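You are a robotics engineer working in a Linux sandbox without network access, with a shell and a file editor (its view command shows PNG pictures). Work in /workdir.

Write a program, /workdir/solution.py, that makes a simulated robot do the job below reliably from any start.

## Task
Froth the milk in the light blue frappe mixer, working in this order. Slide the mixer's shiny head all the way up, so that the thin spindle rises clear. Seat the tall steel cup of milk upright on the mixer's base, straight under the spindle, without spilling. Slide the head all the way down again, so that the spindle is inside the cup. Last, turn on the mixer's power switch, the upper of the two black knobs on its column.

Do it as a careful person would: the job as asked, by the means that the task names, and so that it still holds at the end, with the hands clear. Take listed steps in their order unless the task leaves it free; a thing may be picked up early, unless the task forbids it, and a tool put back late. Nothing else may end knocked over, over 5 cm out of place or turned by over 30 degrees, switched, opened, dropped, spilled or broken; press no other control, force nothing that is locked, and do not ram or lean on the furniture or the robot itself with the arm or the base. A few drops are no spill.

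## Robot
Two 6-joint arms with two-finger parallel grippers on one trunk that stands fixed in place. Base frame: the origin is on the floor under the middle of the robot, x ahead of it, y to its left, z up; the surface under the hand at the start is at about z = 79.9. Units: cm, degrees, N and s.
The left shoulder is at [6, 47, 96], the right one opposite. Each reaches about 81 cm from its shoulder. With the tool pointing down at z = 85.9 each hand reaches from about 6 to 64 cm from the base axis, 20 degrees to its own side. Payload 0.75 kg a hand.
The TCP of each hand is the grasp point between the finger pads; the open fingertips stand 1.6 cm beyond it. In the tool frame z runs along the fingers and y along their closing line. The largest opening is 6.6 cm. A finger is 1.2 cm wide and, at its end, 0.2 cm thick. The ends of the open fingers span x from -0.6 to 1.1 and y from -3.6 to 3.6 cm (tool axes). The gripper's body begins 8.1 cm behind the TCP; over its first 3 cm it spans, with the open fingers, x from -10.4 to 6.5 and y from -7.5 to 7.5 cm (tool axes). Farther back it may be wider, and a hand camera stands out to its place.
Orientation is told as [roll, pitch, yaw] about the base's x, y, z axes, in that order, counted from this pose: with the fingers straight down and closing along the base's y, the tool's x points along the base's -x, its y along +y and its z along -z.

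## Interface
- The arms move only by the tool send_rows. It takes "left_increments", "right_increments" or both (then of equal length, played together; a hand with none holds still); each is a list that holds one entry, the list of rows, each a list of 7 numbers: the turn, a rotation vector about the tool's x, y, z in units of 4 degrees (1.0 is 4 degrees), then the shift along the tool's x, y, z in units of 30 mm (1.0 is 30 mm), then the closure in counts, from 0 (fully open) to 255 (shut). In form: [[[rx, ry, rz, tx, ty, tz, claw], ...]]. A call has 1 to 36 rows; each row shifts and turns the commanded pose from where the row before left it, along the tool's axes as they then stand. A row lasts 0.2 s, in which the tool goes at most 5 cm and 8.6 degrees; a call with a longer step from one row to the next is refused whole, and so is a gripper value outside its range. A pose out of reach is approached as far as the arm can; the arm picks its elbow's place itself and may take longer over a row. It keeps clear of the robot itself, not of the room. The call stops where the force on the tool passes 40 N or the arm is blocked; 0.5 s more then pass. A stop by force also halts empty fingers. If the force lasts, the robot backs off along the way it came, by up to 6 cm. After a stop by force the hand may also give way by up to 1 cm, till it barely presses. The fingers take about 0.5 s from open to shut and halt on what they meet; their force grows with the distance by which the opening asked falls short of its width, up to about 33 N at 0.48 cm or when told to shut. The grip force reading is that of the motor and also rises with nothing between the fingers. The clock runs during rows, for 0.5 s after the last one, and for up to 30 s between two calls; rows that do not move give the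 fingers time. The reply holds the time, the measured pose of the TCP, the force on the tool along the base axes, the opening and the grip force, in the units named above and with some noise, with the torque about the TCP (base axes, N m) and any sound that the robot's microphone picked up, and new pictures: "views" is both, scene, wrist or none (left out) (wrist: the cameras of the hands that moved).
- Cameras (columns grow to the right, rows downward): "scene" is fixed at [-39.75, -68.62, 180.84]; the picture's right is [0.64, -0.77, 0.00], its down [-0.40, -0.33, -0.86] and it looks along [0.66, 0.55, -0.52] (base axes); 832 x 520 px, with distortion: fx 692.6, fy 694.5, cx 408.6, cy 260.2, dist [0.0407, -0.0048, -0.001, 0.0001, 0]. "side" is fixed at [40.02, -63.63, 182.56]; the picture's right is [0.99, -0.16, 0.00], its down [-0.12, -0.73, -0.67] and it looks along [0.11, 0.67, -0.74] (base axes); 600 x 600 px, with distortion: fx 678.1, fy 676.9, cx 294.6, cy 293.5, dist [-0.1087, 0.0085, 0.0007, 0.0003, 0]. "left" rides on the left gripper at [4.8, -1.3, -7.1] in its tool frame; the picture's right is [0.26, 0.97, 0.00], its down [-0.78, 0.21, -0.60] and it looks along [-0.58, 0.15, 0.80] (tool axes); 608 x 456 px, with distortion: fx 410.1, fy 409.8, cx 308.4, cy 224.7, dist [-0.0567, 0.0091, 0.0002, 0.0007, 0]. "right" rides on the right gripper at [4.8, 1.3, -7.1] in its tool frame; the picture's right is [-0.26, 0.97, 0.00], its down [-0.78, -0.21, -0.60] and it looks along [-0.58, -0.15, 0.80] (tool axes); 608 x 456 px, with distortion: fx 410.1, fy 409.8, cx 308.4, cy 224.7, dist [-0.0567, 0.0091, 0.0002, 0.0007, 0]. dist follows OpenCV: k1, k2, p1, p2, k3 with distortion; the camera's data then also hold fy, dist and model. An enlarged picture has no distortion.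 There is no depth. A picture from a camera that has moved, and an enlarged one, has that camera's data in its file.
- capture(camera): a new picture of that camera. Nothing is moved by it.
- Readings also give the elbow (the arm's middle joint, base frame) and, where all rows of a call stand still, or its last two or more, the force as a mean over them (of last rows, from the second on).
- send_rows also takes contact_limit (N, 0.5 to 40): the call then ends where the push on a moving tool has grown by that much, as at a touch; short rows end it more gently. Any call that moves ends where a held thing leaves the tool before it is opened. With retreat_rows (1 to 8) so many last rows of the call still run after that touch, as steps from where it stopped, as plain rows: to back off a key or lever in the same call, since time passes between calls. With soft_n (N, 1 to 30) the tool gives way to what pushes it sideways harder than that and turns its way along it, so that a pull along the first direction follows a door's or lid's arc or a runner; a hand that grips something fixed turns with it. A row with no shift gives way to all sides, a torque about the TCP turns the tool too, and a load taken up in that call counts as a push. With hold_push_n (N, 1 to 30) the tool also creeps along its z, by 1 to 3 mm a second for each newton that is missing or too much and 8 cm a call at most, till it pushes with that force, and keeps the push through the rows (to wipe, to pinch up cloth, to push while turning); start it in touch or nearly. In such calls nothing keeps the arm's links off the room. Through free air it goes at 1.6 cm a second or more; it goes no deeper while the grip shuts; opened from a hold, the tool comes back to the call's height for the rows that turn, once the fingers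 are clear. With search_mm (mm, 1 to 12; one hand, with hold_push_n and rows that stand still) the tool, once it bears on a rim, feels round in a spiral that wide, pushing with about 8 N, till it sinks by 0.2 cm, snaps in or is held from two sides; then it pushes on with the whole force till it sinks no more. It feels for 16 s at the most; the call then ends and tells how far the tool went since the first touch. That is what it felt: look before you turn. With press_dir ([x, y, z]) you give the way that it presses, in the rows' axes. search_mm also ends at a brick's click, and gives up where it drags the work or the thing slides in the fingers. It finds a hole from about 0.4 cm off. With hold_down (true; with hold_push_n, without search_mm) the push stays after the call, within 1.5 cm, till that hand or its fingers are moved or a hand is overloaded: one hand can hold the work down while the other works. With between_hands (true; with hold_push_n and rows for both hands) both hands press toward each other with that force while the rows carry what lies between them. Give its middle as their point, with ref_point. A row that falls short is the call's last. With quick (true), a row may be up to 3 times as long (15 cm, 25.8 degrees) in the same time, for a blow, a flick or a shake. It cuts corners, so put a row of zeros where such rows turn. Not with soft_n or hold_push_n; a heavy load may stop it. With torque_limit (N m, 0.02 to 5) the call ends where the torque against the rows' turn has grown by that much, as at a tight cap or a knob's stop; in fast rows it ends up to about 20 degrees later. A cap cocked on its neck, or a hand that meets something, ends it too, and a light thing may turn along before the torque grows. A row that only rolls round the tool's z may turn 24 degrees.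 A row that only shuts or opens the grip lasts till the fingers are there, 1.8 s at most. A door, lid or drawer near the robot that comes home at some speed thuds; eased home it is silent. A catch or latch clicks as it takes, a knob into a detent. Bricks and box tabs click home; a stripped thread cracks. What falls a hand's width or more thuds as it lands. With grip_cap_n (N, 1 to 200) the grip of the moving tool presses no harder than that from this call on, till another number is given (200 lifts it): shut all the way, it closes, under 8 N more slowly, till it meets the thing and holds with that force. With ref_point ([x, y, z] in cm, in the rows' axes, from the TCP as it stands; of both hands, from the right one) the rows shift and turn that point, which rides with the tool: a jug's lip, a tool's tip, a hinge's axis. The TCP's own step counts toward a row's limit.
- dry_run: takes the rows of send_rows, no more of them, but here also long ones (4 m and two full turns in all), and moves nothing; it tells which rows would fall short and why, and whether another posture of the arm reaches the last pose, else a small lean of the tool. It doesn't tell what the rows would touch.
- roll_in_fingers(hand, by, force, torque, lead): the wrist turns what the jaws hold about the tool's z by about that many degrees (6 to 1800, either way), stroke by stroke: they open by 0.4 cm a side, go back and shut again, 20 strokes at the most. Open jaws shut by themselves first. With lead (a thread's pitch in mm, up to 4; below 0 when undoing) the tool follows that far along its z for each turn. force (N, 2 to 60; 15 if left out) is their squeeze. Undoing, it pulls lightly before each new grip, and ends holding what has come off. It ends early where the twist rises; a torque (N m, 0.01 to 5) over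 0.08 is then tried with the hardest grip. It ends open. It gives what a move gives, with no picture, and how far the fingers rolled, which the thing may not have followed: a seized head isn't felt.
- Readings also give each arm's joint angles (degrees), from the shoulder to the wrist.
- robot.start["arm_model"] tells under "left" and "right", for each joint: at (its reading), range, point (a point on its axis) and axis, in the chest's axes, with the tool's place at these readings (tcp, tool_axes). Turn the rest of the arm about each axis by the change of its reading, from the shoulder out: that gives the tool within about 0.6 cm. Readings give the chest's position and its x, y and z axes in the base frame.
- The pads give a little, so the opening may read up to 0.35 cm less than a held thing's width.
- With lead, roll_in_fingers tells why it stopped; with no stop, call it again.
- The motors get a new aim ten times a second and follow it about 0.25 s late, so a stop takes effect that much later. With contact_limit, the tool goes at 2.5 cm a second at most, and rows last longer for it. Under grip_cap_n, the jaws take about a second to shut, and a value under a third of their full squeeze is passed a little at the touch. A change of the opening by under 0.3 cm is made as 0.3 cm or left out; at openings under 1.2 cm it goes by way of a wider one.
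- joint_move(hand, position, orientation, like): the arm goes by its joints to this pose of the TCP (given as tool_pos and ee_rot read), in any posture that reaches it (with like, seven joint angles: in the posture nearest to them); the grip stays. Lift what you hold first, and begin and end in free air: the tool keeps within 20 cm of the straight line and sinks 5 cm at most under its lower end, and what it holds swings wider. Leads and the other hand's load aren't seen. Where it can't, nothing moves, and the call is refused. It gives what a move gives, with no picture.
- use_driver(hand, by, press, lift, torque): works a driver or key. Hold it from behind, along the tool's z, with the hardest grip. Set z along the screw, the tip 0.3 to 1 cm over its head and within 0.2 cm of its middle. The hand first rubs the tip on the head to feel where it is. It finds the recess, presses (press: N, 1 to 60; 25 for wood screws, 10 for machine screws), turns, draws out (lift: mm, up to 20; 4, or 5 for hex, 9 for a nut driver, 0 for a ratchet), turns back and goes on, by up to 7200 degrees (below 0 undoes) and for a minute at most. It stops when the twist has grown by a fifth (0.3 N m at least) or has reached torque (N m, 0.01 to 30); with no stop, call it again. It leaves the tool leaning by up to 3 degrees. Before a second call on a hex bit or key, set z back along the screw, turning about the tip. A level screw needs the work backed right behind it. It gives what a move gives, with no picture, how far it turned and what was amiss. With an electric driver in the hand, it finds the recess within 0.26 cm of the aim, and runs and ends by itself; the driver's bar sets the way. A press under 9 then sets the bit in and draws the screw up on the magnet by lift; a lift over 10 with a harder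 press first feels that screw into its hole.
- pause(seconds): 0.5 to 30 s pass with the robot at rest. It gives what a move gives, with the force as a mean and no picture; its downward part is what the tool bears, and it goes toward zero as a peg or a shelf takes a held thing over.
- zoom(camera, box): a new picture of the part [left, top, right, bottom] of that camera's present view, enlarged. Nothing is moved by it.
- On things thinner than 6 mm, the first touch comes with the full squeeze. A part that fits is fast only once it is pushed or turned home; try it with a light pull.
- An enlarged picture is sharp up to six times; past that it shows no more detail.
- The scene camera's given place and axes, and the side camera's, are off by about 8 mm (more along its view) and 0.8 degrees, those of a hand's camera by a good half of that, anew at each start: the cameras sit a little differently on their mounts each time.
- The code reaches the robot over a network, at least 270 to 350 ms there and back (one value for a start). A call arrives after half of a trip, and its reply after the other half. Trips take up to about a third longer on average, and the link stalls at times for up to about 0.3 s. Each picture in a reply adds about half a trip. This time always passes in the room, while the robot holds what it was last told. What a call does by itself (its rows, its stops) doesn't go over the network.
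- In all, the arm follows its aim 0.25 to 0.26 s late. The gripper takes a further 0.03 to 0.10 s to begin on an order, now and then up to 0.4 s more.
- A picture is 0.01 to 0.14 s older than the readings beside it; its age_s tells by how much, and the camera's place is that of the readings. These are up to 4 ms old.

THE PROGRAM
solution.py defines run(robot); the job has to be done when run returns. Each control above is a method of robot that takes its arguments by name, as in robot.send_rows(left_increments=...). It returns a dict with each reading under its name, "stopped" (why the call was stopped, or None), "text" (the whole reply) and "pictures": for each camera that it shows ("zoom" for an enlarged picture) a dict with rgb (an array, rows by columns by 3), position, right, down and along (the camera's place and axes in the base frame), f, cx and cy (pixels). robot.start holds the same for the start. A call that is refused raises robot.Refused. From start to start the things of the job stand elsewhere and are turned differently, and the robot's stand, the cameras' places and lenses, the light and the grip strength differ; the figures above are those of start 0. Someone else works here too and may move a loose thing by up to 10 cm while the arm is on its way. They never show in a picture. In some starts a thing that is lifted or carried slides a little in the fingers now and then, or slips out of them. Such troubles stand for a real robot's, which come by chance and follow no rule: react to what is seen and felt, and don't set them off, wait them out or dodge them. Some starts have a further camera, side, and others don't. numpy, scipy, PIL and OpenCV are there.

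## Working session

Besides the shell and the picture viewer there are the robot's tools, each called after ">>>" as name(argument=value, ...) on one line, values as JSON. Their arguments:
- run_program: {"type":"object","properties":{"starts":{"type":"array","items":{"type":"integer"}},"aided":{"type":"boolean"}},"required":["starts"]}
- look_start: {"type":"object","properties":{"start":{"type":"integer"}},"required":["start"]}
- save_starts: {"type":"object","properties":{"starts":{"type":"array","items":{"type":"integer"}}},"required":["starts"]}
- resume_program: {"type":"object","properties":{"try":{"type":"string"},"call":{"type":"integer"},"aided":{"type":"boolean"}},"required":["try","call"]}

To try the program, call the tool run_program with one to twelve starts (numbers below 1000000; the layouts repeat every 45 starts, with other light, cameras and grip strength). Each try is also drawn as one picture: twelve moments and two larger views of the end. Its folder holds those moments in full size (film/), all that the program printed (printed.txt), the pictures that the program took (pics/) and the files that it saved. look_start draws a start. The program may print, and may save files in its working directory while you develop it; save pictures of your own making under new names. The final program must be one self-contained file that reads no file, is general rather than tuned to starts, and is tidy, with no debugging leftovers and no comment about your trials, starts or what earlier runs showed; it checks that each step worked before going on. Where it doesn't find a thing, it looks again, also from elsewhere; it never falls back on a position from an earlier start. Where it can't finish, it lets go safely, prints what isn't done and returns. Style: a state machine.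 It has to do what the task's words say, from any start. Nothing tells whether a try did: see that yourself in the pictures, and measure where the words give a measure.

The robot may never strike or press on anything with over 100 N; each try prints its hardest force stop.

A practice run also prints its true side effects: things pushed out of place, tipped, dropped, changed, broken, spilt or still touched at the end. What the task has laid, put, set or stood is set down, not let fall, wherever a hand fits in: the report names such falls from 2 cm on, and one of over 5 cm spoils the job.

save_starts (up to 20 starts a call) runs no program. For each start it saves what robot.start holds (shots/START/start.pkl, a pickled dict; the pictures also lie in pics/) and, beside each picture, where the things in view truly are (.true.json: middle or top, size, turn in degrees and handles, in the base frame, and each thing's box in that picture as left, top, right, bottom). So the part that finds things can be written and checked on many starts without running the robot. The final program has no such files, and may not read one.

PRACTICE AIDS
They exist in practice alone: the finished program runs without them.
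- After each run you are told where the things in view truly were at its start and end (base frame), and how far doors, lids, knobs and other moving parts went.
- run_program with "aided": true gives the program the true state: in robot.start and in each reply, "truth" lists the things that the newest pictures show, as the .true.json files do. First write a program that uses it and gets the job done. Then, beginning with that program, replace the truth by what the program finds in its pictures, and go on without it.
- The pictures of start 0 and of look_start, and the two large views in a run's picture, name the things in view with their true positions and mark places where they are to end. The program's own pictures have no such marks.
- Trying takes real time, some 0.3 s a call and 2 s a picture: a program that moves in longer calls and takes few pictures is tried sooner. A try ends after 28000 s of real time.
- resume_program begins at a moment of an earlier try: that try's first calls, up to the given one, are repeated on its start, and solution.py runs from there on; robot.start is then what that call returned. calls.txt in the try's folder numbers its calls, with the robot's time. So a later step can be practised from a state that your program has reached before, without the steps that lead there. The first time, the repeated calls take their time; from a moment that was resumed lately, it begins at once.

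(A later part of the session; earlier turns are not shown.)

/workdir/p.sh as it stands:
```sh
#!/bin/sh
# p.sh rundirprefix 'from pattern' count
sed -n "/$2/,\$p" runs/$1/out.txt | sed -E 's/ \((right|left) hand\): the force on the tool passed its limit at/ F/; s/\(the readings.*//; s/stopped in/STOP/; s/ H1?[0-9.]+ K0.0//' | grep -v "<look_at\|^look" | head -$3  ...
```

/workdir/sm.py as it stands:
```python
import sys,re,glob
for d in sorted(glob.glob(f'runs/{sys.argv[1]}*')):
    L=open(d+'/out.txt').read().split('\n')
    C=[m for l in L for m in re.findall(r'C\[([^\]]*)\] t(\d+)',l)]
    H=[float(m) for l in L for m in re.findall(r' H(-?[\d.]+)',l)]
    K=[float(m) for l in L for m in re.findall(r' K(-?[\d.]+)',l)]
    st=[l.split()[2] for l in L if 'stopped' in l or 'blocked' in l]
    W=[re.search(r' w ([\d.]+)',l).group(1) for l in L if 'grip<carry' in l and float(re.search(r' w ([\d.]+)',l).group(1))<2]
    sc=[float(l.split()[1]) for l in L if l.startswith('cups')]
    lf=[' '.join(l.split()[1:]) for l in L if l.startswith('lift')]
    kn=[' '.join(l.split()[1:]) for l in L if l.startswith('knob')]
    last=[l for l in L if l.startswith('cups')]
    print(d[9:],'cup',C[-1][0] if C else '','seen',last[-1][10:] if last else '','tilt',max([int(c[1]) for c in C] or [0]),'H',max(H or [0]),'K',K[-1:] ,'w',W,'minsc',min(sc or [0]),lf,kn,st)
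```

>>> run_program(starts=[1,3,9,10,12,41], aided=true)

```text
start 1: the program ran to its end; ended at 337 s after 135 calls; force stops 3, the hardest at 52 N; side effects: none; picture: runs/025_start1/film.png
truly, at the start (base frame, cm): mixer head middle [62.9, 4.1, 107.5], slid to 12.0 (shut 0.0, open 12.0); tall mixer cup middle [43.4, 26.8, 86.4], turned 53.0 degrees; mixer cup stand top [61.9, 4.1, 83.6], turned -87.0 degrees; power switch of the frappe mixer middle [71.2, -5.0, 106.1], turned to 0.0 degrees (shut 0.0, open 90.0); juicer cover middle [47.7, 59.2, 118.1], turned to 0.0 degrees (shut 0.0, open 95.0); power switch of the orange juicer middle [47.6, 45.4, 132.6], turned to 90.0 degrees (shut 0.0, open 90.0); sparkling water key middle [53.5, -39.4, 115.1], slid to -0.0 (shut 0.0, open 0.4); juicer start key middle [47.8, 56.4, 132.6], slid to -0.0 (shut 0.0, open 0.4); right squeezing drum middle [58.0, 52.9, 119.6], turned to -0.0 degrees (shut 0.0, open 360.0); still water key middle [53.1, -29.4, 115.1], slid to -0.0 (shut 0.0, open 0.4); left squeezing drum middle [57.3, 66.9, 119.6], turned to -0.0 degrees (shut 0.0, open 360.0); power switch of the cream whipper middle [56.4, -69.8, 100.6], turned to 90.0 degrees (shut 0.0, open 90.0); soda gas valve middle [68.9, -49.7, 114.6], turned to 0.0 degrees (shut 0.0, open 180.0); peel drawer middle [53.5, 69.7, 89.1], slid to 0.0 (shut 0.0, open 11.0)
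truly, at the end (base frame, cm): mixer head middle [62.9, 4.1, 107.5], slid to 12.0 (shut 0.0, open 12.0); tall mixer cup middle [61.0, 2.3, 89.4], turned 47.0 degrees; mixer cup stand top [61.9, 4.1, 83.6], turned -87.0 degrees; power switch of the frappe mixer middle [71.2, -5.0, 106.1], turned to 89.9 degrees (shut 0.0, open 90.0); juicer cover middle [47.7, 59.2, 118.1], turned to 0.0 degrees (shut 0.0, open 95.0); power switch of the orange juicer middle [47.6, 45.4, 132.6], turned to 90.0 degrees (shut 0.0, open 90.0); sparkling water key middle [53.5, -39.4, 115.1], slid to -0.0 (shut 0.0, open 0.4); juicer start key middle [47.8, 56.4, 132.6], slid to -0.0 (shut 0.0, open 0.4); right squeezing drum middle [58.0, 52.9, 119.6], turned to -0.0 degrees (shut 0.0, open 360.0); still water key middle [53.1, -29.4, 115.1], slid to -0.0 (shut 0.0, open 0.4); left squeezing drum middle [57.3, 66.9, 119.6], turned to -0.0 degrees (shut 0.0, open 360.0); power switch of the cream whipper middle [56.4, -69.8, 100.6], turned to 90.0 degrees (shut 0.0, open 90.0); soda gas valve middle [68.9, -49.7, 114.6], turned to 0.0 degrees (shut 0.0, open 180.0); peel drawer middle [53.5, 69.7, 89.1], slid to 0.0 (shut 0.0, open 11.0)
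truly, parts that move: mixer head slides from 0 (shut) to 120 (open) mm: 120 at the start, -0 to 120 on the way, 120 at the end; power switch of the frappe mixer turns from 0 (shut) to 90 (open) degrees: 0 at the start, 0 to 90 on the way, 89.9 at the end; juicer cover turns from 0 (shut) to 95 (open) degrees: 0 at the start, 0 to 0 on the way, 0 at the end; power switch of the orange juicer turns from 0 (shut) to 90 (open) degrees: 90 at the start, 90 to 90 on the way, 90 at the end; sparkling water key slides from 0 (shut) to 4 (open) mm: -0 at the start, -0 to -0 on the way, -0 at the end; juicer start key slides from 0 (shut) to 4 (open) mm: -0 at the start, -0 to -0 on the way, -0 at the end; right squeezing drum turns from 0 (shut) to 360 (open) degrees: -0 at the start, -0 to -0 on the way, -0 at the end; still water key slides from 0 (shut) to 4 (open) mm: -0 at the start, -0 to -0 on the way, -0 at the end
Done: the cup is seated, the head is down and the power is on.
[1, 1, 1, 1, 2, 1, 3, 1, 0] stops 3

start 3: the program ran to its end; ended at 228 s after 116 calls; force stops 0; side effects: mixer cup tipped; spilled 98 ml or g; mixer cup was dropped, not set down; something was spilt; picture: runs/025_start3/film.png
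truly, at the start (base frame, cm): mixer head middle [61.8, -4.3, 106.8], slid to 12.0 (shut 0.0, open 12.0); tall mixer cup middle [64.6, 11.9, 85.7], turned -58.0 degrees; mixer cup stand top [60.8, -4.4, 82.9], turned -88.0 degrees; power switch of the frappe mixer middle [70.0, -13.6, 105.4], turned to 0.0 degrees (shut 0.0, open 90.0); juicer cover middle [47.6, 51.0, 117.4], turned to 0.0 degrees (shut 0.0, open 95.0); sparkling water key middle [51.7, -47.7, 114.4], slid to -0.0 (shut 0.0, open 0.4); still water key middle [51.3, -37.7, 114.4], slid to -0.0 (shut 0.0, open 0.4); juicer start key middle [47.7, 48.3, 131.9], slid to -0.0 (shut 0.0, open 0.4); power switch of the orange juicer middle [47.3, 37.2, 131.9], turned to 90.0 degrees (shut 0.0, open 90.0); right squeezing drum middle [57.8, 44.6, 118.9], turned to -0.0 degrees (shut 0.0, open 360.0); left squeezing drum middle [57.3, 58.6, 118.9], turned to -0.0 degrees (shut 0.0, open 360.0); soda gas valve middle [66.9, -58.2, 113.9], turned to 0.0 degrees (shut 0.0, open 180.0); peel drawer middle [53.6, 61.4, 88.4], slid to 0.0 (shut 0.0, open 11.0); power switch of the cream whipper middle [54.0, -78.1, 99.9], turned to 90.0 degrees (shut 0.0, open 90.0); white-lidded ginseng canister middle [28.1, 80.7, 88.1], turned -88.0 degrees
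truly, at the end (base frame, cm): mixer head middle [61.8, -4.3, 118.8], slid to 0.0 (shut 0.0, open 12.0); tall mixer cup middle [46.2, 0.4, 83.1], turned -90.0 degrees; mixer cup stand top [60.8, -4.4, 82.9], turned -88.0 degrees; power switch of the frappe mixer middle [70.0, -13.6, 105.4], turned to 0.0 degrees (shut 0.0, open 90.0); juicer cover middle [47.6, 51.0, 117.4], turned to 0.0 degrees (shut 0.0, open 95.0); sparkling water key middle [51.7, -47.7, 114.4], slid to -0.0 (shut 0.0, open 0.4); still water key middle [51.3, -37.7, 114.4], slid to -0.0 (shut 0.0, open 0.4); juicer start key middle [47.7, 48.3, 131.9], slid to -0.0 (shut 0.0, open 0.4); power switch of the orange juicer middle [47.3, 37.2, 131.9], turned to 90.0 degrees (shut 0.0, open 90.0); right squeezing drum middle [57.8, 44.6, 118.9], turned to -0.0 degrees (shut 0.0, open 360.0); left squeezing drum middle [57.3, 58.6, 118.9], turned to -0.0 degrees (shut 0.0, open 360.0); soda gas valve middle [66.9, -58.2, 113.9], turned to 0.0 degrees (shut 0.0, open 180.0); peel drawer middle [53.6, 61.4, 88.4], slid to 0.0 (shut 0.0, open 11.0); power switch of the cream whipper middle [54.0, -78.1, 99.9], turned to 90.0 degrees (shut 0.0, open 90.0); white-lidded ginseng canister middle [28.1, 80.7, 88.1], turned -88.0 degrees
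truly, parts that move: mixer head slides from 0 (shut) to 120 (open) mm: 120 at the start, -0 to 120 on the way, 0 at the end; power switch of the frappe mixer turns from 0 (shut) to 90 (open) degrees: 0 at the start, 0 to 0 on the way, 0 at the end; juicer cover turns from 0 (shut) to 95 (open) degrees: 0 at the start, 0 to 0 on the way, 0 at the end; sparkling water key slides from 0 (shut) to 4 (open) mm: -0 at the start, -0 to -0 on the way, -0 at the end; still water key slides from 0 (shut) to 4 (open) mm: -0 at the start, -0 to -0 on the way, -0 at the end; juicer start key slides from 0 (shut) to 4 (open) mm: -0 at the start, -0 to -0 on the way, -0 at the end; power switch of the orange juicer turns from 0 (shut) to 90 (open) degrees: 90 at the start, 90 to 90 on the way, 90 at the end; right squeezing drum turns from 0 (shut) to 360 (open) degrees: -0 at the start, -0 to -0 on the way, -0 at the end
Could not find the cup: the cup is not to be seen. Not done: find the cup, put the cup on the base, seat the cup under the spindle, lower the head, turn on the power, let the milk froth.
[1, 1, 2, 2, 1, 0, 0, 0, 0] stops 1

start 9: the program ran to its end; ended at 313 s after 133 calls; force stops 0; side effects: none; picture: runs/025_start9/film.png
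truly, at the start (base frame, cm): mixer head middle [68.6, -8.8, 107.8], slid to 12.0 (shut 0.0, open 12.0); tall mixer cup middle [37.0, 20.9, 86.7], turned 75.0 degrees; mixer cup stand top [67.6, -8.9, 83.9], turned -83.0 degrees; power switch of the frappe mixer middle [77.5, -17.3, 106.4], turned to 0.0 degrees (shut 0.0, open 90.0); juicer cover middle [49.7, 45.1, 118.4], turned to 0.0 degrees (shut 0.0, open 95.0); juicer start key middle [50.0, 42.4, 132.9], slid to -0.0 (shut 0.0, open 0.4); left squeezing drum middle [58.8, 53.5, 119.9], turned to -0.0 degrees (shut 0.0, open 360.0); power switch of the orange juicer middle [50.6, 31.4, 132.9], turned to 90.0 degrees (shut 0.0, open 90.0); still water key middle [61.0, -42.9, 115.4], slid to -0.0 (shut 0.0, open 0.4); right squeezing drum middle [60.4, 39.6, 119.9], turned to -0.0 degrees (shut 0.0, open 360.0); sparkling water key middle [62.1, -52.8, 115.4], slid to -0.0 (shut 0.0, open 0.4); peel drawer middle [54.9, 56.1, 89.4], slid to 0.0 (shut 0.0, open 11.0); white-lidded ginseng canister middle [27.8, 73.0, 89.1], turned -83.0 degrees
truly, at the end (base frame, cm): mixer head middle [68.6, -8.8, 107.8], slid to 12.0 (shut 0.0, open 12.0); tall mixer cup middle [67.7, -10.5, 89.7], turned 89.0 degrees; mixer cup stand top [67.6, -8.9, 83.9], turned -83.0 degrees; power switch of the frappe mixer middle [77.5, -17.3, 106.4], turned to 90.0 degrees (shut 0.0, open 90.0); juicer cover middle [49.7, 45.1, 118.4], turned to 0.0 degrees (shut 0.0, open 95.0); juicer start key middle [50.0, 42.4, 132.9], slid to -0.0 (shut 0.0, open 0.4); left squeezing drum middle [58.8, 53.5, 119.9], turned to -0.0 degrees (shut 0.0, open 360.0); power switch of the orange juicer middle [50.6, 31.4, 132.9], turned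 to 90.0 degrees (shut 0.0, open 90.0); right squeezing drum middle [60.4, 39.6, 119.9], turned to -0.0 degrees (shut 0.0, open 360.0); still water key middle [61.0, -42.9, 115.4], slid to -0.0 (shut 0.0, open 0.4); sparkling water key middle [62.1, -52.8, 115.4], slid to -0.0 (shut 0.0, open 0.4); peel drawer middle [54.9, 56.1, 89.4], slid to 0.0 (shut 0.0, open 11.0); white-lidded ginseng canister middle [27.8, 73.0, 89.1], turned -83.0 degrees
truly, parts that move: mixer head slides from 0 (shut) to 120 (open) mm: 120 at the start, -0 to 120 on the way, 120 at the end; power switch of the frappe mixer turns from 0 (shut) to 90 (open) degrees: 0 at the start, 0 to 90 on the way, 90 at the end; juicer cover turns from 0 (shut) to 95 (open) degrees: 0 at the start, 0 to 0 on the way, 0 at the end; juicer start key slides from 0 (shut) to 4 (open) mm: -0 at the start, -0 to -0 on the way, -0 at the end; left squeezing drum turns from 0 (shut) to 360 (open) degrees: -0 at the start, -0 to -0 on the way, -0 at the end; power switch of the orange juicer turns from 0 (shut) to 90 (open) degrees: 90 at the start, 90 to 90 on the way, 90 at the end; still water key slides from 0 (shut) to 4 (open) mm: -0 at the start, -0 to -0 on the way, -0 at the end; right squeezing drum turns from 0 (shut) to 360 (open) degrees: -0 at the start, -0 to -0 on the way, -0 at the end
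Done: the cup is seated, the head is down and the power is on.
[1, 1, 1, 2, 2, 1, 2, 1, 0] stops 0

start 10: the program ran to its end; ended at 369 s after 158 calls; force stops 0; side effects: none; picture: runs/025_start10/film.png
truly, at the start (base frame, cm): mixer head middle [70.7, -16.4, 106.2], slid to 12.0 (shut 0.0, open 12.0); tall mixer cup middle [65.6, 10.7, 85.1], turned 167.0 degrees; mixer cup stand top [69.7, -16.4, 82.3], turned -84.0 degrees; power switch of the frappe mixer middle [79.5, -25.0, 104.8], turned to 0.0 degrees (shut 0.0, open 90.0); juicer cover middle [52.9, 37.9, 116.8], turned to 0.0 degrees (shut 0.0, open 95.0); juicer start key middle [53.1, 35.2, 131.3], slid to -0.0 (shut 0.0, open 0.4); left squeezing drum middle [62.1, 46.1, 118.3], turned to -0.0 degrees (shut 0.0, open 360.0); still water key middle [62.5, -50.3, 113.8], slid to -0.0 (shut 0.0, open 0.4); white-lidded ginseng canister middle [31.5, 66.2, 87.5], turned -84.0 degrees; power switch of the orange juicer middle [53.5, 24.2, 131.3], turned to 90.0 degrees (shut 0.0, open 90.0); sparkling water key middle [63.5, -60.3, 113.8], slid to -0.0 (shut 0.0, open 0.4); right squeezing drum middle [63.5, 32.2, 118.3], turned to -0.0 degrees (shut 0.0, open 360.0); peel drawer middle [58.2, 48.7, 87.8], slid to 0.0 (shut 0.0, open 11.0); mixer rinse key middle [49.8, 79.6, 102.5], slid to -0.0 (shut 0.0, open 0.4)
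truly, at the end (base frame, cm): mixer head middle [70.7, -16.4, 106.2], slid to 12.0 (shut 0.0, open 12.0); tall mixer cup middle [71.4, -17.4, 88.1], turned 144.0 degrees; mixer cup stand top [69.7, -16.4, 82.3], turned -84.0 degrees; power switch of the frappe mixer middle [79.5, -25.0, 104.8], turned to 90.0 degrees (shut 0.0, open 90.0); juicer cover middle [52.9, 37.9, 116.8], turned to 0.0 degrees (shut 0.0, open 95.0); juicer start key middle [53.1, 35.2, 131.3], slid to -0.0 (shut 0.0, open 0.4); left squeezing drum middle [62.1, 46.1, 118.3], turned to -0.0 degrees (shut 0.0, open 360.0); still water key middle [62.5, -50.3, 113.8], slid to -0.0 (shut 0.0, open 0.4); white-lidded ginseng canister middle [31.5, 66.2, 87.5], turned -84.0 degrees; power switch of the orange juicer middle [53.5, 24.2, 131.3], turned to 90.0 degrees (shut 0.0, open 90.0); right squeezing drum middle [63.5, 32.2, 118.3], turned to -0.0 degrees (shut 0.0, open 360.0); sparkling water key middle [63.5, -60.3, 113.8], slid to -0.0 (shut 0.0, open 0.4); peel drawer middle [58.2, 48.7, 87.8], slid to 0.0 (shut 0.0, open 11.0); mixer rinse key middle [49.8, 79.6, 102.5], slid to -0.0 (shut 0.0, open 0.4)
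truly, parts that move: mixer head slides from 0 (shut) to 120 (open) mm: 120 at the start, -0 to 120 on the way, 120 at the end; power switch of the frappe mixer turns from 0 (shut) to 90 (open) degrees: 0 at the start, 0 to 90 on the way, 90 at the end; juicer cover turns from 0 (shut) to 95 (open) degrees: 0 at the start, 0 to 0 on the way, 0 at the end; juicer start key slides from 0 (shut) to 4 (open) mm: -0 at the start, -0 to -0 on the way, -0 at the end; left squeezing drum turns from 0 (shut) to 360 (open) degrees: -0 at the start, -0 to -0 on the way, -0 at the end; still water key slides from 0 (shut) to 4 (open) mm: -0 at the start, -0 to -0 on the way, -0 at the end; power switch of the orange juicer turns from 0 (shut) to 90 (open) degrees: 90 at the start, 90 to 90 on the way, 90 at the end; sparkling water key slides from 0 (shut) to 4 (open) mm: -0 at the start, -0 to -0 on the way, -0 at the end
Done: the cup is seated, the head is down and the power is on.
[1, 1, 1, 3, 2, 1, 2, 1, 0] stops 0

start 12: the program ran to its end; ended at 327 s after 146 calls; force stops 1, the hardest at 40 N; side effects: none; picture: runs/025_start12/film.png
truly, at the start (base frame, cm): mixer head middle [67.7, -10.2, 106.0], slid to 12.0 (shut 0.0, open 12.0); tall mixer cup middle [67.9, 15.4, 84.9], turned 1.0 degrees; mixer cup stand top [66.7, -10.3, 82.1], turned -86.0 degrees; power switch of the frappe mixer middle [76.2, -19.2, 104.6], turned to 0.0 degrees (shut 0.0, open 90.0); juicer cover middle [51.7, 44.6, 116.6], turned to 0.0 degrees (shut 0.0, open 95.0); juicer start key middle [51.9, 41.9, 131.1], slid to -0.0 (shut 0.0, open 0.4); still water key middle [58.4, -43.9, 113.6], slid to -0.0 (shut 0.0, open 0.4); sparkling water key middle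 [59.0, -53.9, 113.6], slid to -0.0 (shut 0.0, open 0.4); power switch of the orange juicer middle [51.8, 30.8, 131.1], turned to 90.0 degrees (shut 0.0, open 90.0); left squeezing drum middle [61.2, 52.5, 118.1], turned to -0.0 degrees (shut 0.0, open 360.0); right squeezing drum middle [62.1, 38.5, 118.1], turned to -0.0 degrees (shut 0.0, open 360.0); white-lidded ginseng canister middle [31.3, 73.6, 87.3], turned -86.0 degrees; peel drawer middle [57.4, 55.2, 87.6], slid to 0.0 (shut 0.0, open 11.0)
truly, at the end (base frame, cm): mixer head middle [67.7, -10.2, 106.0], slid to 12.0 (shut 0.0, open 12.0); tall mixer cup middle [66.2, -8.6, 87.9], turned -69.0 degrees; mixer cup stand top [66.7, -10.3, 82.1], turned -86.0 degrees; power switch of the frappe mixer middle [76.2, -19.2, 104.6], turned to 89.8 degrees (shut 0.0, open 90.0); juicer cover middle [51.7, 44.6, 116.6], turned to 0.0 degrees (shut 0.0, open 95.0); juicer start key middle [51.9, 41.9, 131.1], slid to -0.0 (shut 0.0, open 0.4); still water key middle [58.4, -43.9, 113.6], slid to -0.0 (shut 0.0, open 0.4); sparkling water key middle [59.0, -53.9, 113.6], slid to -0.0 (shut 0.0, open 0.4); power switch of the orange juicer middle [51.8, 30.8, 131.1], turned to 90.0 degrees (shut 0.0, open 90.0); left squeezing drum middle [61.2, 52.5, 118.1], turned to -0.0 degrees (shut 0.0, open 360.0); right squeezing drum middle [62.1, 38.5, 118.1], turned to -0.0 degrees (shut 0.0, open 360.0); white-lidded ginseng canister middle [31.3, 73.6, 87.3], turned -86.0 degrees; peel drawer middle [57.4, 55.2, 87.6], slid to 0.0 (shut 0.0, open 11.0)
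truly, parts that move: mixer head slides from 0 (shut) to 120 (open) mm: 120 at the start, -0 to 120 on the way, 120 at the end; power switch of the frappe mixer turns from 0 (shut) to 90 (open) degrees: 0 at the start, 0 to 90 on the way, 89.8 at the end; juicer cover turns from 0 (shut) to 95 (open) degrees: 0 at the start, 0 to 0 on the way, 0 at the end; juicer start key slides from 0 (shut) to 4 (open) mm: -0 at the start, -0 to -0 on the way, -0 at the end; still water key slides from 0 (shut) to 4 (open) mm: -0 at the start, -0 to -0 on the way, -0 at the end; sparkling water key slides from 0 (shut) to 4 (open) mm: -0 at the start, -0 to -0 on the way, -0 at the end; power switch of the orange juicer turns from 0 (shut) to 90 (open) degrees: 90 at the start, 90 to 90 on the way, 90 at the end; left squeezing drum turns from 0 (shut) to 360 (open) degrees: -0 at the start, -0 to -0 on the way, -0 at the end
Done: the cup is seated, the head is down and the power is on.
[1, 1, 1, 2, 2, 1, 2, 1, 0] stops 1

start 41: the program ran to its end; ended at 316 s after 130 calls; force stops 0; side effects: none; picture: runs/025_start41/film.png
truly, at the start (base frame, cm): mixer head middle [73.2, -14.6, 106.0], slid to 12.0 (shut 0.0, open 12.0); tall mixer cup middle [64.7, 4.6, 84.9], turned 177.0 degrees; mixer cup stand top [72.2, -14.7, 82.1], turned -84.0 degrees; power switch of the frappe mixer middle [82.0, -23.2, 104.6], turned to 0.0 degrees (shut 0.0, open 90.0); juicer cover middle [55.2, 39.7, 116.6], turned to 0.0 degrees (shut 0.0, open 95.0); juicer start key middle [55.5, 36.9, 131.1], slid to -0.0 (shut 0.0, open 0.4); left squeezing drum middle [64.4, 47.9, 118.1], turned to -0.0 degrees (shut 0.0, open 360.0); still water key middle [65.1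, -48.5, 113.6], slid to -0.0 (shut 0.0, open 0.4); white-lidded ginseng canister middle [33.8, 67.9, 87.3], turned -84.0 degrees; power switch of the orange juicer middle [55.9, 25.9, 131.1], turned to 90.0 degrees (shut 0.0, open 90.0); sparkling water key middle [66.1, -58.5, 113.6], slid to -0.0 (shut 0.0, open 0.4); right squeezing drum middle [65.8, 34.0, 118.1], turned to -0.0 degrees (shut 0.0, open 360.0); peel drawer middle [60.5, 50.5, 87.6], slid to 0.0 (shut 0.0, open 11.0); mixer rinse key middle [52.0, 81.3, 102.3], slid to -0.0 (shut 0.0, open 0.4)
truly, at the end (base frame, cm): mixer head middle [73.2, -14.6, 106.0], slid to 12.0 (shut 0.0, open 12.0); tall mixer cup middle [73.7, -15.1, 87.9], turned 150.0 degrees; mixer cup stand top [72.2, -14.7, 82.1], turned -84.0 degrees; power switch of the frappe mixer middle [82.0, -23.2, 104.6], turned to 90.0 degrees (shut 0.0, open 90.0); juicer cover middle [55.2, 39.7, 116.6], turned to 0.0 degrees (shut 0.0, open 95.0); juicer start key middle [55.5, 36.9, 131.1], slid to -0.0 (shut 0.0, open 0.4); left squeezing drum middle [64.4, 47.9, 118.1], turned to -0.0 degrees (shut 0.0, open 360.0); white-lidded ginseng canister middle [33.8, 67.9, 87.3], turned -84.0 degrees; still water key middle [65.1, -48.5, 113.6], slid to -0.0 (shut 0.0, open 0.4); power switch of the orange juicer middle [55.9, 25.9, 131.1], turned to 90.0 degrees (shut 0.0, open 90.0); right squeezing drum middle [65.8, 34.0, 118.1], turned to -0.0 degrees (shut 0.0, open 360.0); sparkling water key middle [66.1, -58.5, 113.6], slid to -0.0 (shut 0.0, open 0.4); peel drawer middle [60.5, 50.5, 87.6], slid to 0.0 (shut 0.0, open 11.0); mixer rinse key middle [52.0, 81.3, 102.3], slid to -0.0 (shut 0.0, open 0.4)
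truly, parts that move: mixer head slides from 0 (shut) to 120 (open) mm: 120 at the start, -0 to 120 on the way, 120 at the end; power switch of the frappe mixer turns from 0 (shut) to 90 (open) degrees: 0 at the start, 0 to 90 on the way, 90 at the end; juicer cover turns from 0 (shut) to 95 (open) degrees: 0 at the start, 0 to 0 on the way, 0 at the end; juicer start key slides from 0 (shut) to 4 (open) mm: -0 at the start, -0 to -0 on the way, -0 at the end; left squeezing drum turns from 0 (shut) to 360 (open) degrees: -0 at the start, -0 to -0 on the way, -0 at the end; still water key slides from 0 (shut) to 4 (open) mm: -0 at the start, -0 to -0 on the way, -0 at the end; power switch of the orange juicer turns from 0 (shut) to 90 (open) degrees: 90 at the start, 90 to 90 on the way, 90 at the end; sparkling water key slides from 0 (shut) to 4 (open) mm: -0 at the start, -0 to -0 on the way, -0 at the end
Done: the cup is seated, the head is down and the power is on.
[1, 1, 1, 2, 2, 1, 2, 1, 0] stops 0
```

```bash
cd /workdir && python3 sm.py 025; ./p.sh 025_start3 "== CARRY_CUP" 32; grep stopped runs/025_start3/out.txt | cut -c100-400; echo; ./p.sh 025_start1 "== LOWER_HEAD" 26 | sed -E 's/C\[.*H-?[0-9.]+//'
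```

```text
start1 cup 0.2 -0.6 0.1 seen [0.07 -0.53 0. ] tilt 9 H 12.0 K [89.9] w ['0.56'] minsc 0.5 ['0.61 12.05', '0.52 0.00'] ['172 0', '176 12', '161 88'] ['line<switch_on', 'switch_on', 'grip<switch_on']
start10 cup 0.4 -0.1 0.  seen [0.22 -0.12 0. ] tilt 12 H 12.0 K [90.0] w ['0.5', '0.55', '0.55'] minsc 0.58 ['0.53 11.95', '0.55 -0.10'] ['189 0', '169 90'] []
start12 cup 0.1 0.2 0.1 seen [0.01 0.11 0. ] tilt 7 H 12.0 K [89.8] w ['0.55', '0.57'] minsc 0.19 ['0.54 12.05', '0.51 -0.05'] ['156 0', '146 92'] ['line<switch_on']
start3 cup -14.5 3.6 -5.6 seen [-26.54 -9.67 -3. ] tilt 90 H 12.0 K [0.0] w ['0.48', '0.54'] minsc 0.24 ['0.61 12.05'] [] ['line<bring_cup']
start41 cup 0.1 0.4 0.1 seen [0.01 0.27 0. ] tilt 7 H 12.0 K [90.0] w ['0.44', '0.46'] minsc 0.65 ['0.40 12.05', '0.51 -0.05'] ['185 0', '155 86'] []
start9 cup 0.1 0. 0.  seen [0.05 0.04 0. ] tilt 11 H 12.0 K [90.0] w ['0.5', '0.6'] minsc 0.65 ['0.51 12.05', '0.49 -0.05'] ['198 2', '175 88'] []
== CARRY_CUP -> CARRY_CUP
135.6 l travel<withdraw [-29.3 52.3 32.9] e [0.2 0. 0.2] F [-11 -2 -12] w 2.86 q [0 -19 90 0 109 0] C[-17.9 4.8 -3. ] t0 h88
cups 0.75 [-17.95 4.73 -3. ]
handle 87 6.7
143.6 r travel<carry_cup [-20.2 -3.1 12.7] e [0.1 0.1 -0. ] F [11 14 -1] w 6.56 q [49 15 99 0 31 -7] C[-17.9 4.8 -3. ] t0 h88
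cups 0.65 [-18.12 4.73 -3. ]
145.9 r grip<carry_cup [-20.1 -3.1 12.8] e [0.1 0.1 0.1] F [12 14 -1] w 2.75 q [49 14 99 1 30 -7] C[-17.9 4.8 -3. ] t0 h88
148.4 r line<carry_cup [-15.4 2.3 11.3] e [0.2 -0.1 0.1] F [-12 -15 -3] w 2.75 q [49 28 80 0 36 -5] C[-17.9 4.8 -3. ] t0 h88
150.0 r settle<carry_cup [-15.5 2.4 11.2] e [0.1 0.1 0. ] F [4 3 5] w 2.75 q [49 28 80 -1 36 -5] C[-17.9 4.8 -3. ] t0 h88
cups 0.61 [-17.76 4.94 -3. ]
153.1 r line<carry_cup [-15. 3. 8.4] e [0.1 0.1 0.2] F [-4 -6 4] w 2.75 q [49 32 80 0 32 -6] C[-17.9 4.8 -3. ] t0 h88
154.8 r grip<carry_cup [-14.8 3.1 8.5] e [0.3 0.1 0.3] F [6 5 6] w 0.54 q [49 32 80 -1 31 -6] C[-17.6 5.6 -2.6] t5 h79
156.6 r line<bring_cup [-15.2 3. 9.1] e [-0. 0. -0.4] F [0 0 -11] w 0.54 q [50 31 79 -1 34 -5] C[-17.8 5.5 -1.9] t5 h78
158.2 r settle<bring_cup [-15.2 3. 9.5] e [-0.1 0.1 -0. ] F [-1 1 -11] w 0.54 q [50 31 78 0 36 -5] C[-18. 5.6 -1.5] t5 h78
160.9 r line<bring_cup [-11.9 -3.4 9.7] e [-0. 0.3 0.1] F [15 15 -5] w 0.54 q [43 27 86 0 32 -5] C[-14.3 -0.5 -1.2] t5 h71
162.9 r line<bring_cup [-12. -3.6 12.7] e [-0.1 0.1 0.1] F [2 1 -12] w 0.54 q [43 25 83 0 37 -5] C[-14.4 -0.6 1.8] t5 h71
166.3 r line<bring_cup [-3.3 -6.5 13.6] e [0. 0. 0.] F [-10 -7 -4] w 0.0 q [36 35 65 -1 45 -4] C[-14.5 3.6 -5.6] t90 h88 STOP row 10 (right hand): the held thing left the tool; the commanded pose is n
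167.9 r relax<set_down [-3.2 -6.4 14. ] e [0.2 0.1 0.3] F [13 10 0] w 0.0 q [36 35 64 0 44 -4] C[-14.5 3.6 -5.6] t90 h88
169.6 r grip<carry_cup [-3.2 -6.4 14. ] e [0.2 0. 0.3] F [4 3 -4] w 2.79 q [36 35 65 -1 44 -4] C[-14.5 3.6 -5.6] t90 h88
173.4 r line<carry_cup [-9.4 -11.3 19.5] e [0.1 -0. 1. ] F [16 12 3] w 2.79 q [35 15 85 1 41 -7] C[-14.5 3.6 -5.6] t90 h88
== CARRY_CUP -> SEAT_CUP
cups 0.29 [-14.66 -1.35 -3. ]
cups 0.25 [-15.9 -8.87 -3. ]
cups 0.28 [-16.55 -1.08 -3. ]
cups 0.27 [-0.93 -5.54 0. ]
== SEAT_CUP -> FIND_CUP
cups 0.43 [22.23 1.18 -3. ] 0.36 [4.57 -4.82 0. ] 0.35 [12.71 2.67 0. ]
cups 0.34 [22.53 0.94 -3. ]
cups 0.28 [4.48 -5.07 0. ]
cups 0.24 [10.93 0.91 0. ]
cups 0.38 [21.12 1.46 -3. ] 0.37 [-15.96 6.69 -3. ] 0.37 [-20.74 10.3 -3. ]
cups 0.32 [21.09 1.35 -3. ]
4.5 3.6 -5.6] t90 h88 H12.0 K0.0 stopped in row 10 (right hand): the held thing left the tool; the commanded pose is now the measured one

== LOWER_HEAD -> SWITCH_ON
knob 172 0
222.4 r grip<switch_on [-11.5 -11.9 25.3] e [-0. 0.1 -0. ] F [-15 -15 -8] w 2.59 q [45 24 59 -16 61 29] C[0.2 -0.6 0.1] t0 h-136
234.6 r travel<switch_on [-0.1 -13.4 21.1] e [0.1 -0.2 0.2] F [-17 -12 3] w 2.59 q [36 37 83 -163 43 -14] C[0.2 -0.6 0.1] t0 h-136
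237.0 r line<switch_on [4.8 -11. 21.9] e [0.1 -0. 0. ] F [-23 -15 1] w 2.59 q [35 47 63 -161 32 -17] C[0.2 -0.6 0.1] t0 h-136
240.2 r line<switch_on [7. -9.9 22.3] e [0. 0. 0.] F [2 2 0] w 2.62 q [35 52 52 -157 26 -21] C[0.2 -0.6 0.1] t0 h-136 STOP row 11 F 40 N 
241.8 r line<switch_on [6.9 -10.1 23.6] e [-0. -0.2 1.3] F [25 16 -5] w 2.59 q [35 52 52 -157 27 -20]  K-0.0
243.4 r relax<switch_on [6.9 -10.2 23.7] e [0. -0.1 0. ] F [3 2 -6] w 2.59 q [34 51 52 -158 27 -19]  K-0.0
245.0 r grip<switch_on [6.8 -10.1 23.7] e [-0. 0. 0.] F [2 4 -1] w 1.47 q [35 51 52 -157 27 -21]  K0.9
247.7 r switch_on [7. -10.4 23.7] e [0. 0. 0.] F [-16 -9 1] w 1.65 q [34 51 52 -157 27 8]  K17.3 STOP row 10 F 52 N 
249.3 r relax<switch_on [7. -10.4 23.7] e [-0. 0. 0.] F [-14 -6 -2] w 1.65 q [34 51 52 -157 27 8]  K17.2
250.4 r grip<switch_on [7. -10.4 23.7] e [0. 0. 0.] F [-5 -1 -2] w 2.62 q [34 51 52 -157 27 8]  K16.3 STOP row 1 F 52 N 
251.8 r grip<back_off [7. -10.4 23.7] e [0. -0. -0.] F [-5 -1 -1] w 2.62 q [34 51 52 -157 27 8]  K16.3
254.5 r line<back_off [1.7 -13.1 24. ] e [0.1 -0.4 1.4] F [21 15 -5] w 2.66 q [35 39 76 -161 40 14]  K16.3
knob 176 12
270.0 r grip<switch_on [-11.7 -12.2 26.5] e [-0.2 -0.2 1.1] F [1 2 0] w 2.59 q [45 23 60 -17 61 29]  K16.3
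281.9 r travel<switch_on [-0.2 -13.3 22.2] e [0. -0.1 1.3] F [-16 -12 2] w 2.59 q [36 36 83 -163 43 -3]  K16.3
284.3 r line<switch_on [4.8 -11.1 22.6] e [0.1 -0.1 0.8] F [-22 -14 2] w 2.59 q [35 46 63 -160 33 -6]  K16.3
285.9 r settle<switch_on [4.7 -10.9 21.9] e [-0. 0. 0.] F [-3 -1 3] w 2.59 q [35 46 64 -161 32 -5]  K16.3
288.9 r line<switch_on [6.9 -9.9 22.3] e [-0.1 0. 0. ] F [-27 -16 1] w 2.59 q [35 52 52 -159 26 -8]  K16.3
290.5 r relax<switch_on [6.9 -10. 22.2] e [0.1 -0.1 -0.1] F [6 3 -4] w 2.59 q [35 52 52 -158 26 -9]  K16.3
292.3 r grip<switch_on [6.9 -10. 22.3] e [0. -0. -0.1] F [6 7 0] w 1.54 q [35 52 52 -158 26 -9]  K14.2
297.5 r switch_on [6.8 -9.9 22.5] e [-0. 0. 0.2] F [-1 2 -4] w 1.36 q [35 52 52 -159 26 80]  K90.0
299.2 r relax<switch_on [6.8 -9.9 22.5] e [-0. 0. 0.] F [-6 -4 -4] w 1.33 q [35 52 52 -158 26 78]  K90.0
300.8 r grip<switch_on [6.9 -9.9 22.5] e [0. -0. 0.] F [-4 0 -5] w 2.55 q [35 52 52 -158 26 79]  K90.0
303.8 r line<switch_on [-1. -14. 22.4] e [0.2 -0.5 1.4] F [20 13 -6] w 2.55 q [36 35 86 -163 45 86]  K89.9
```

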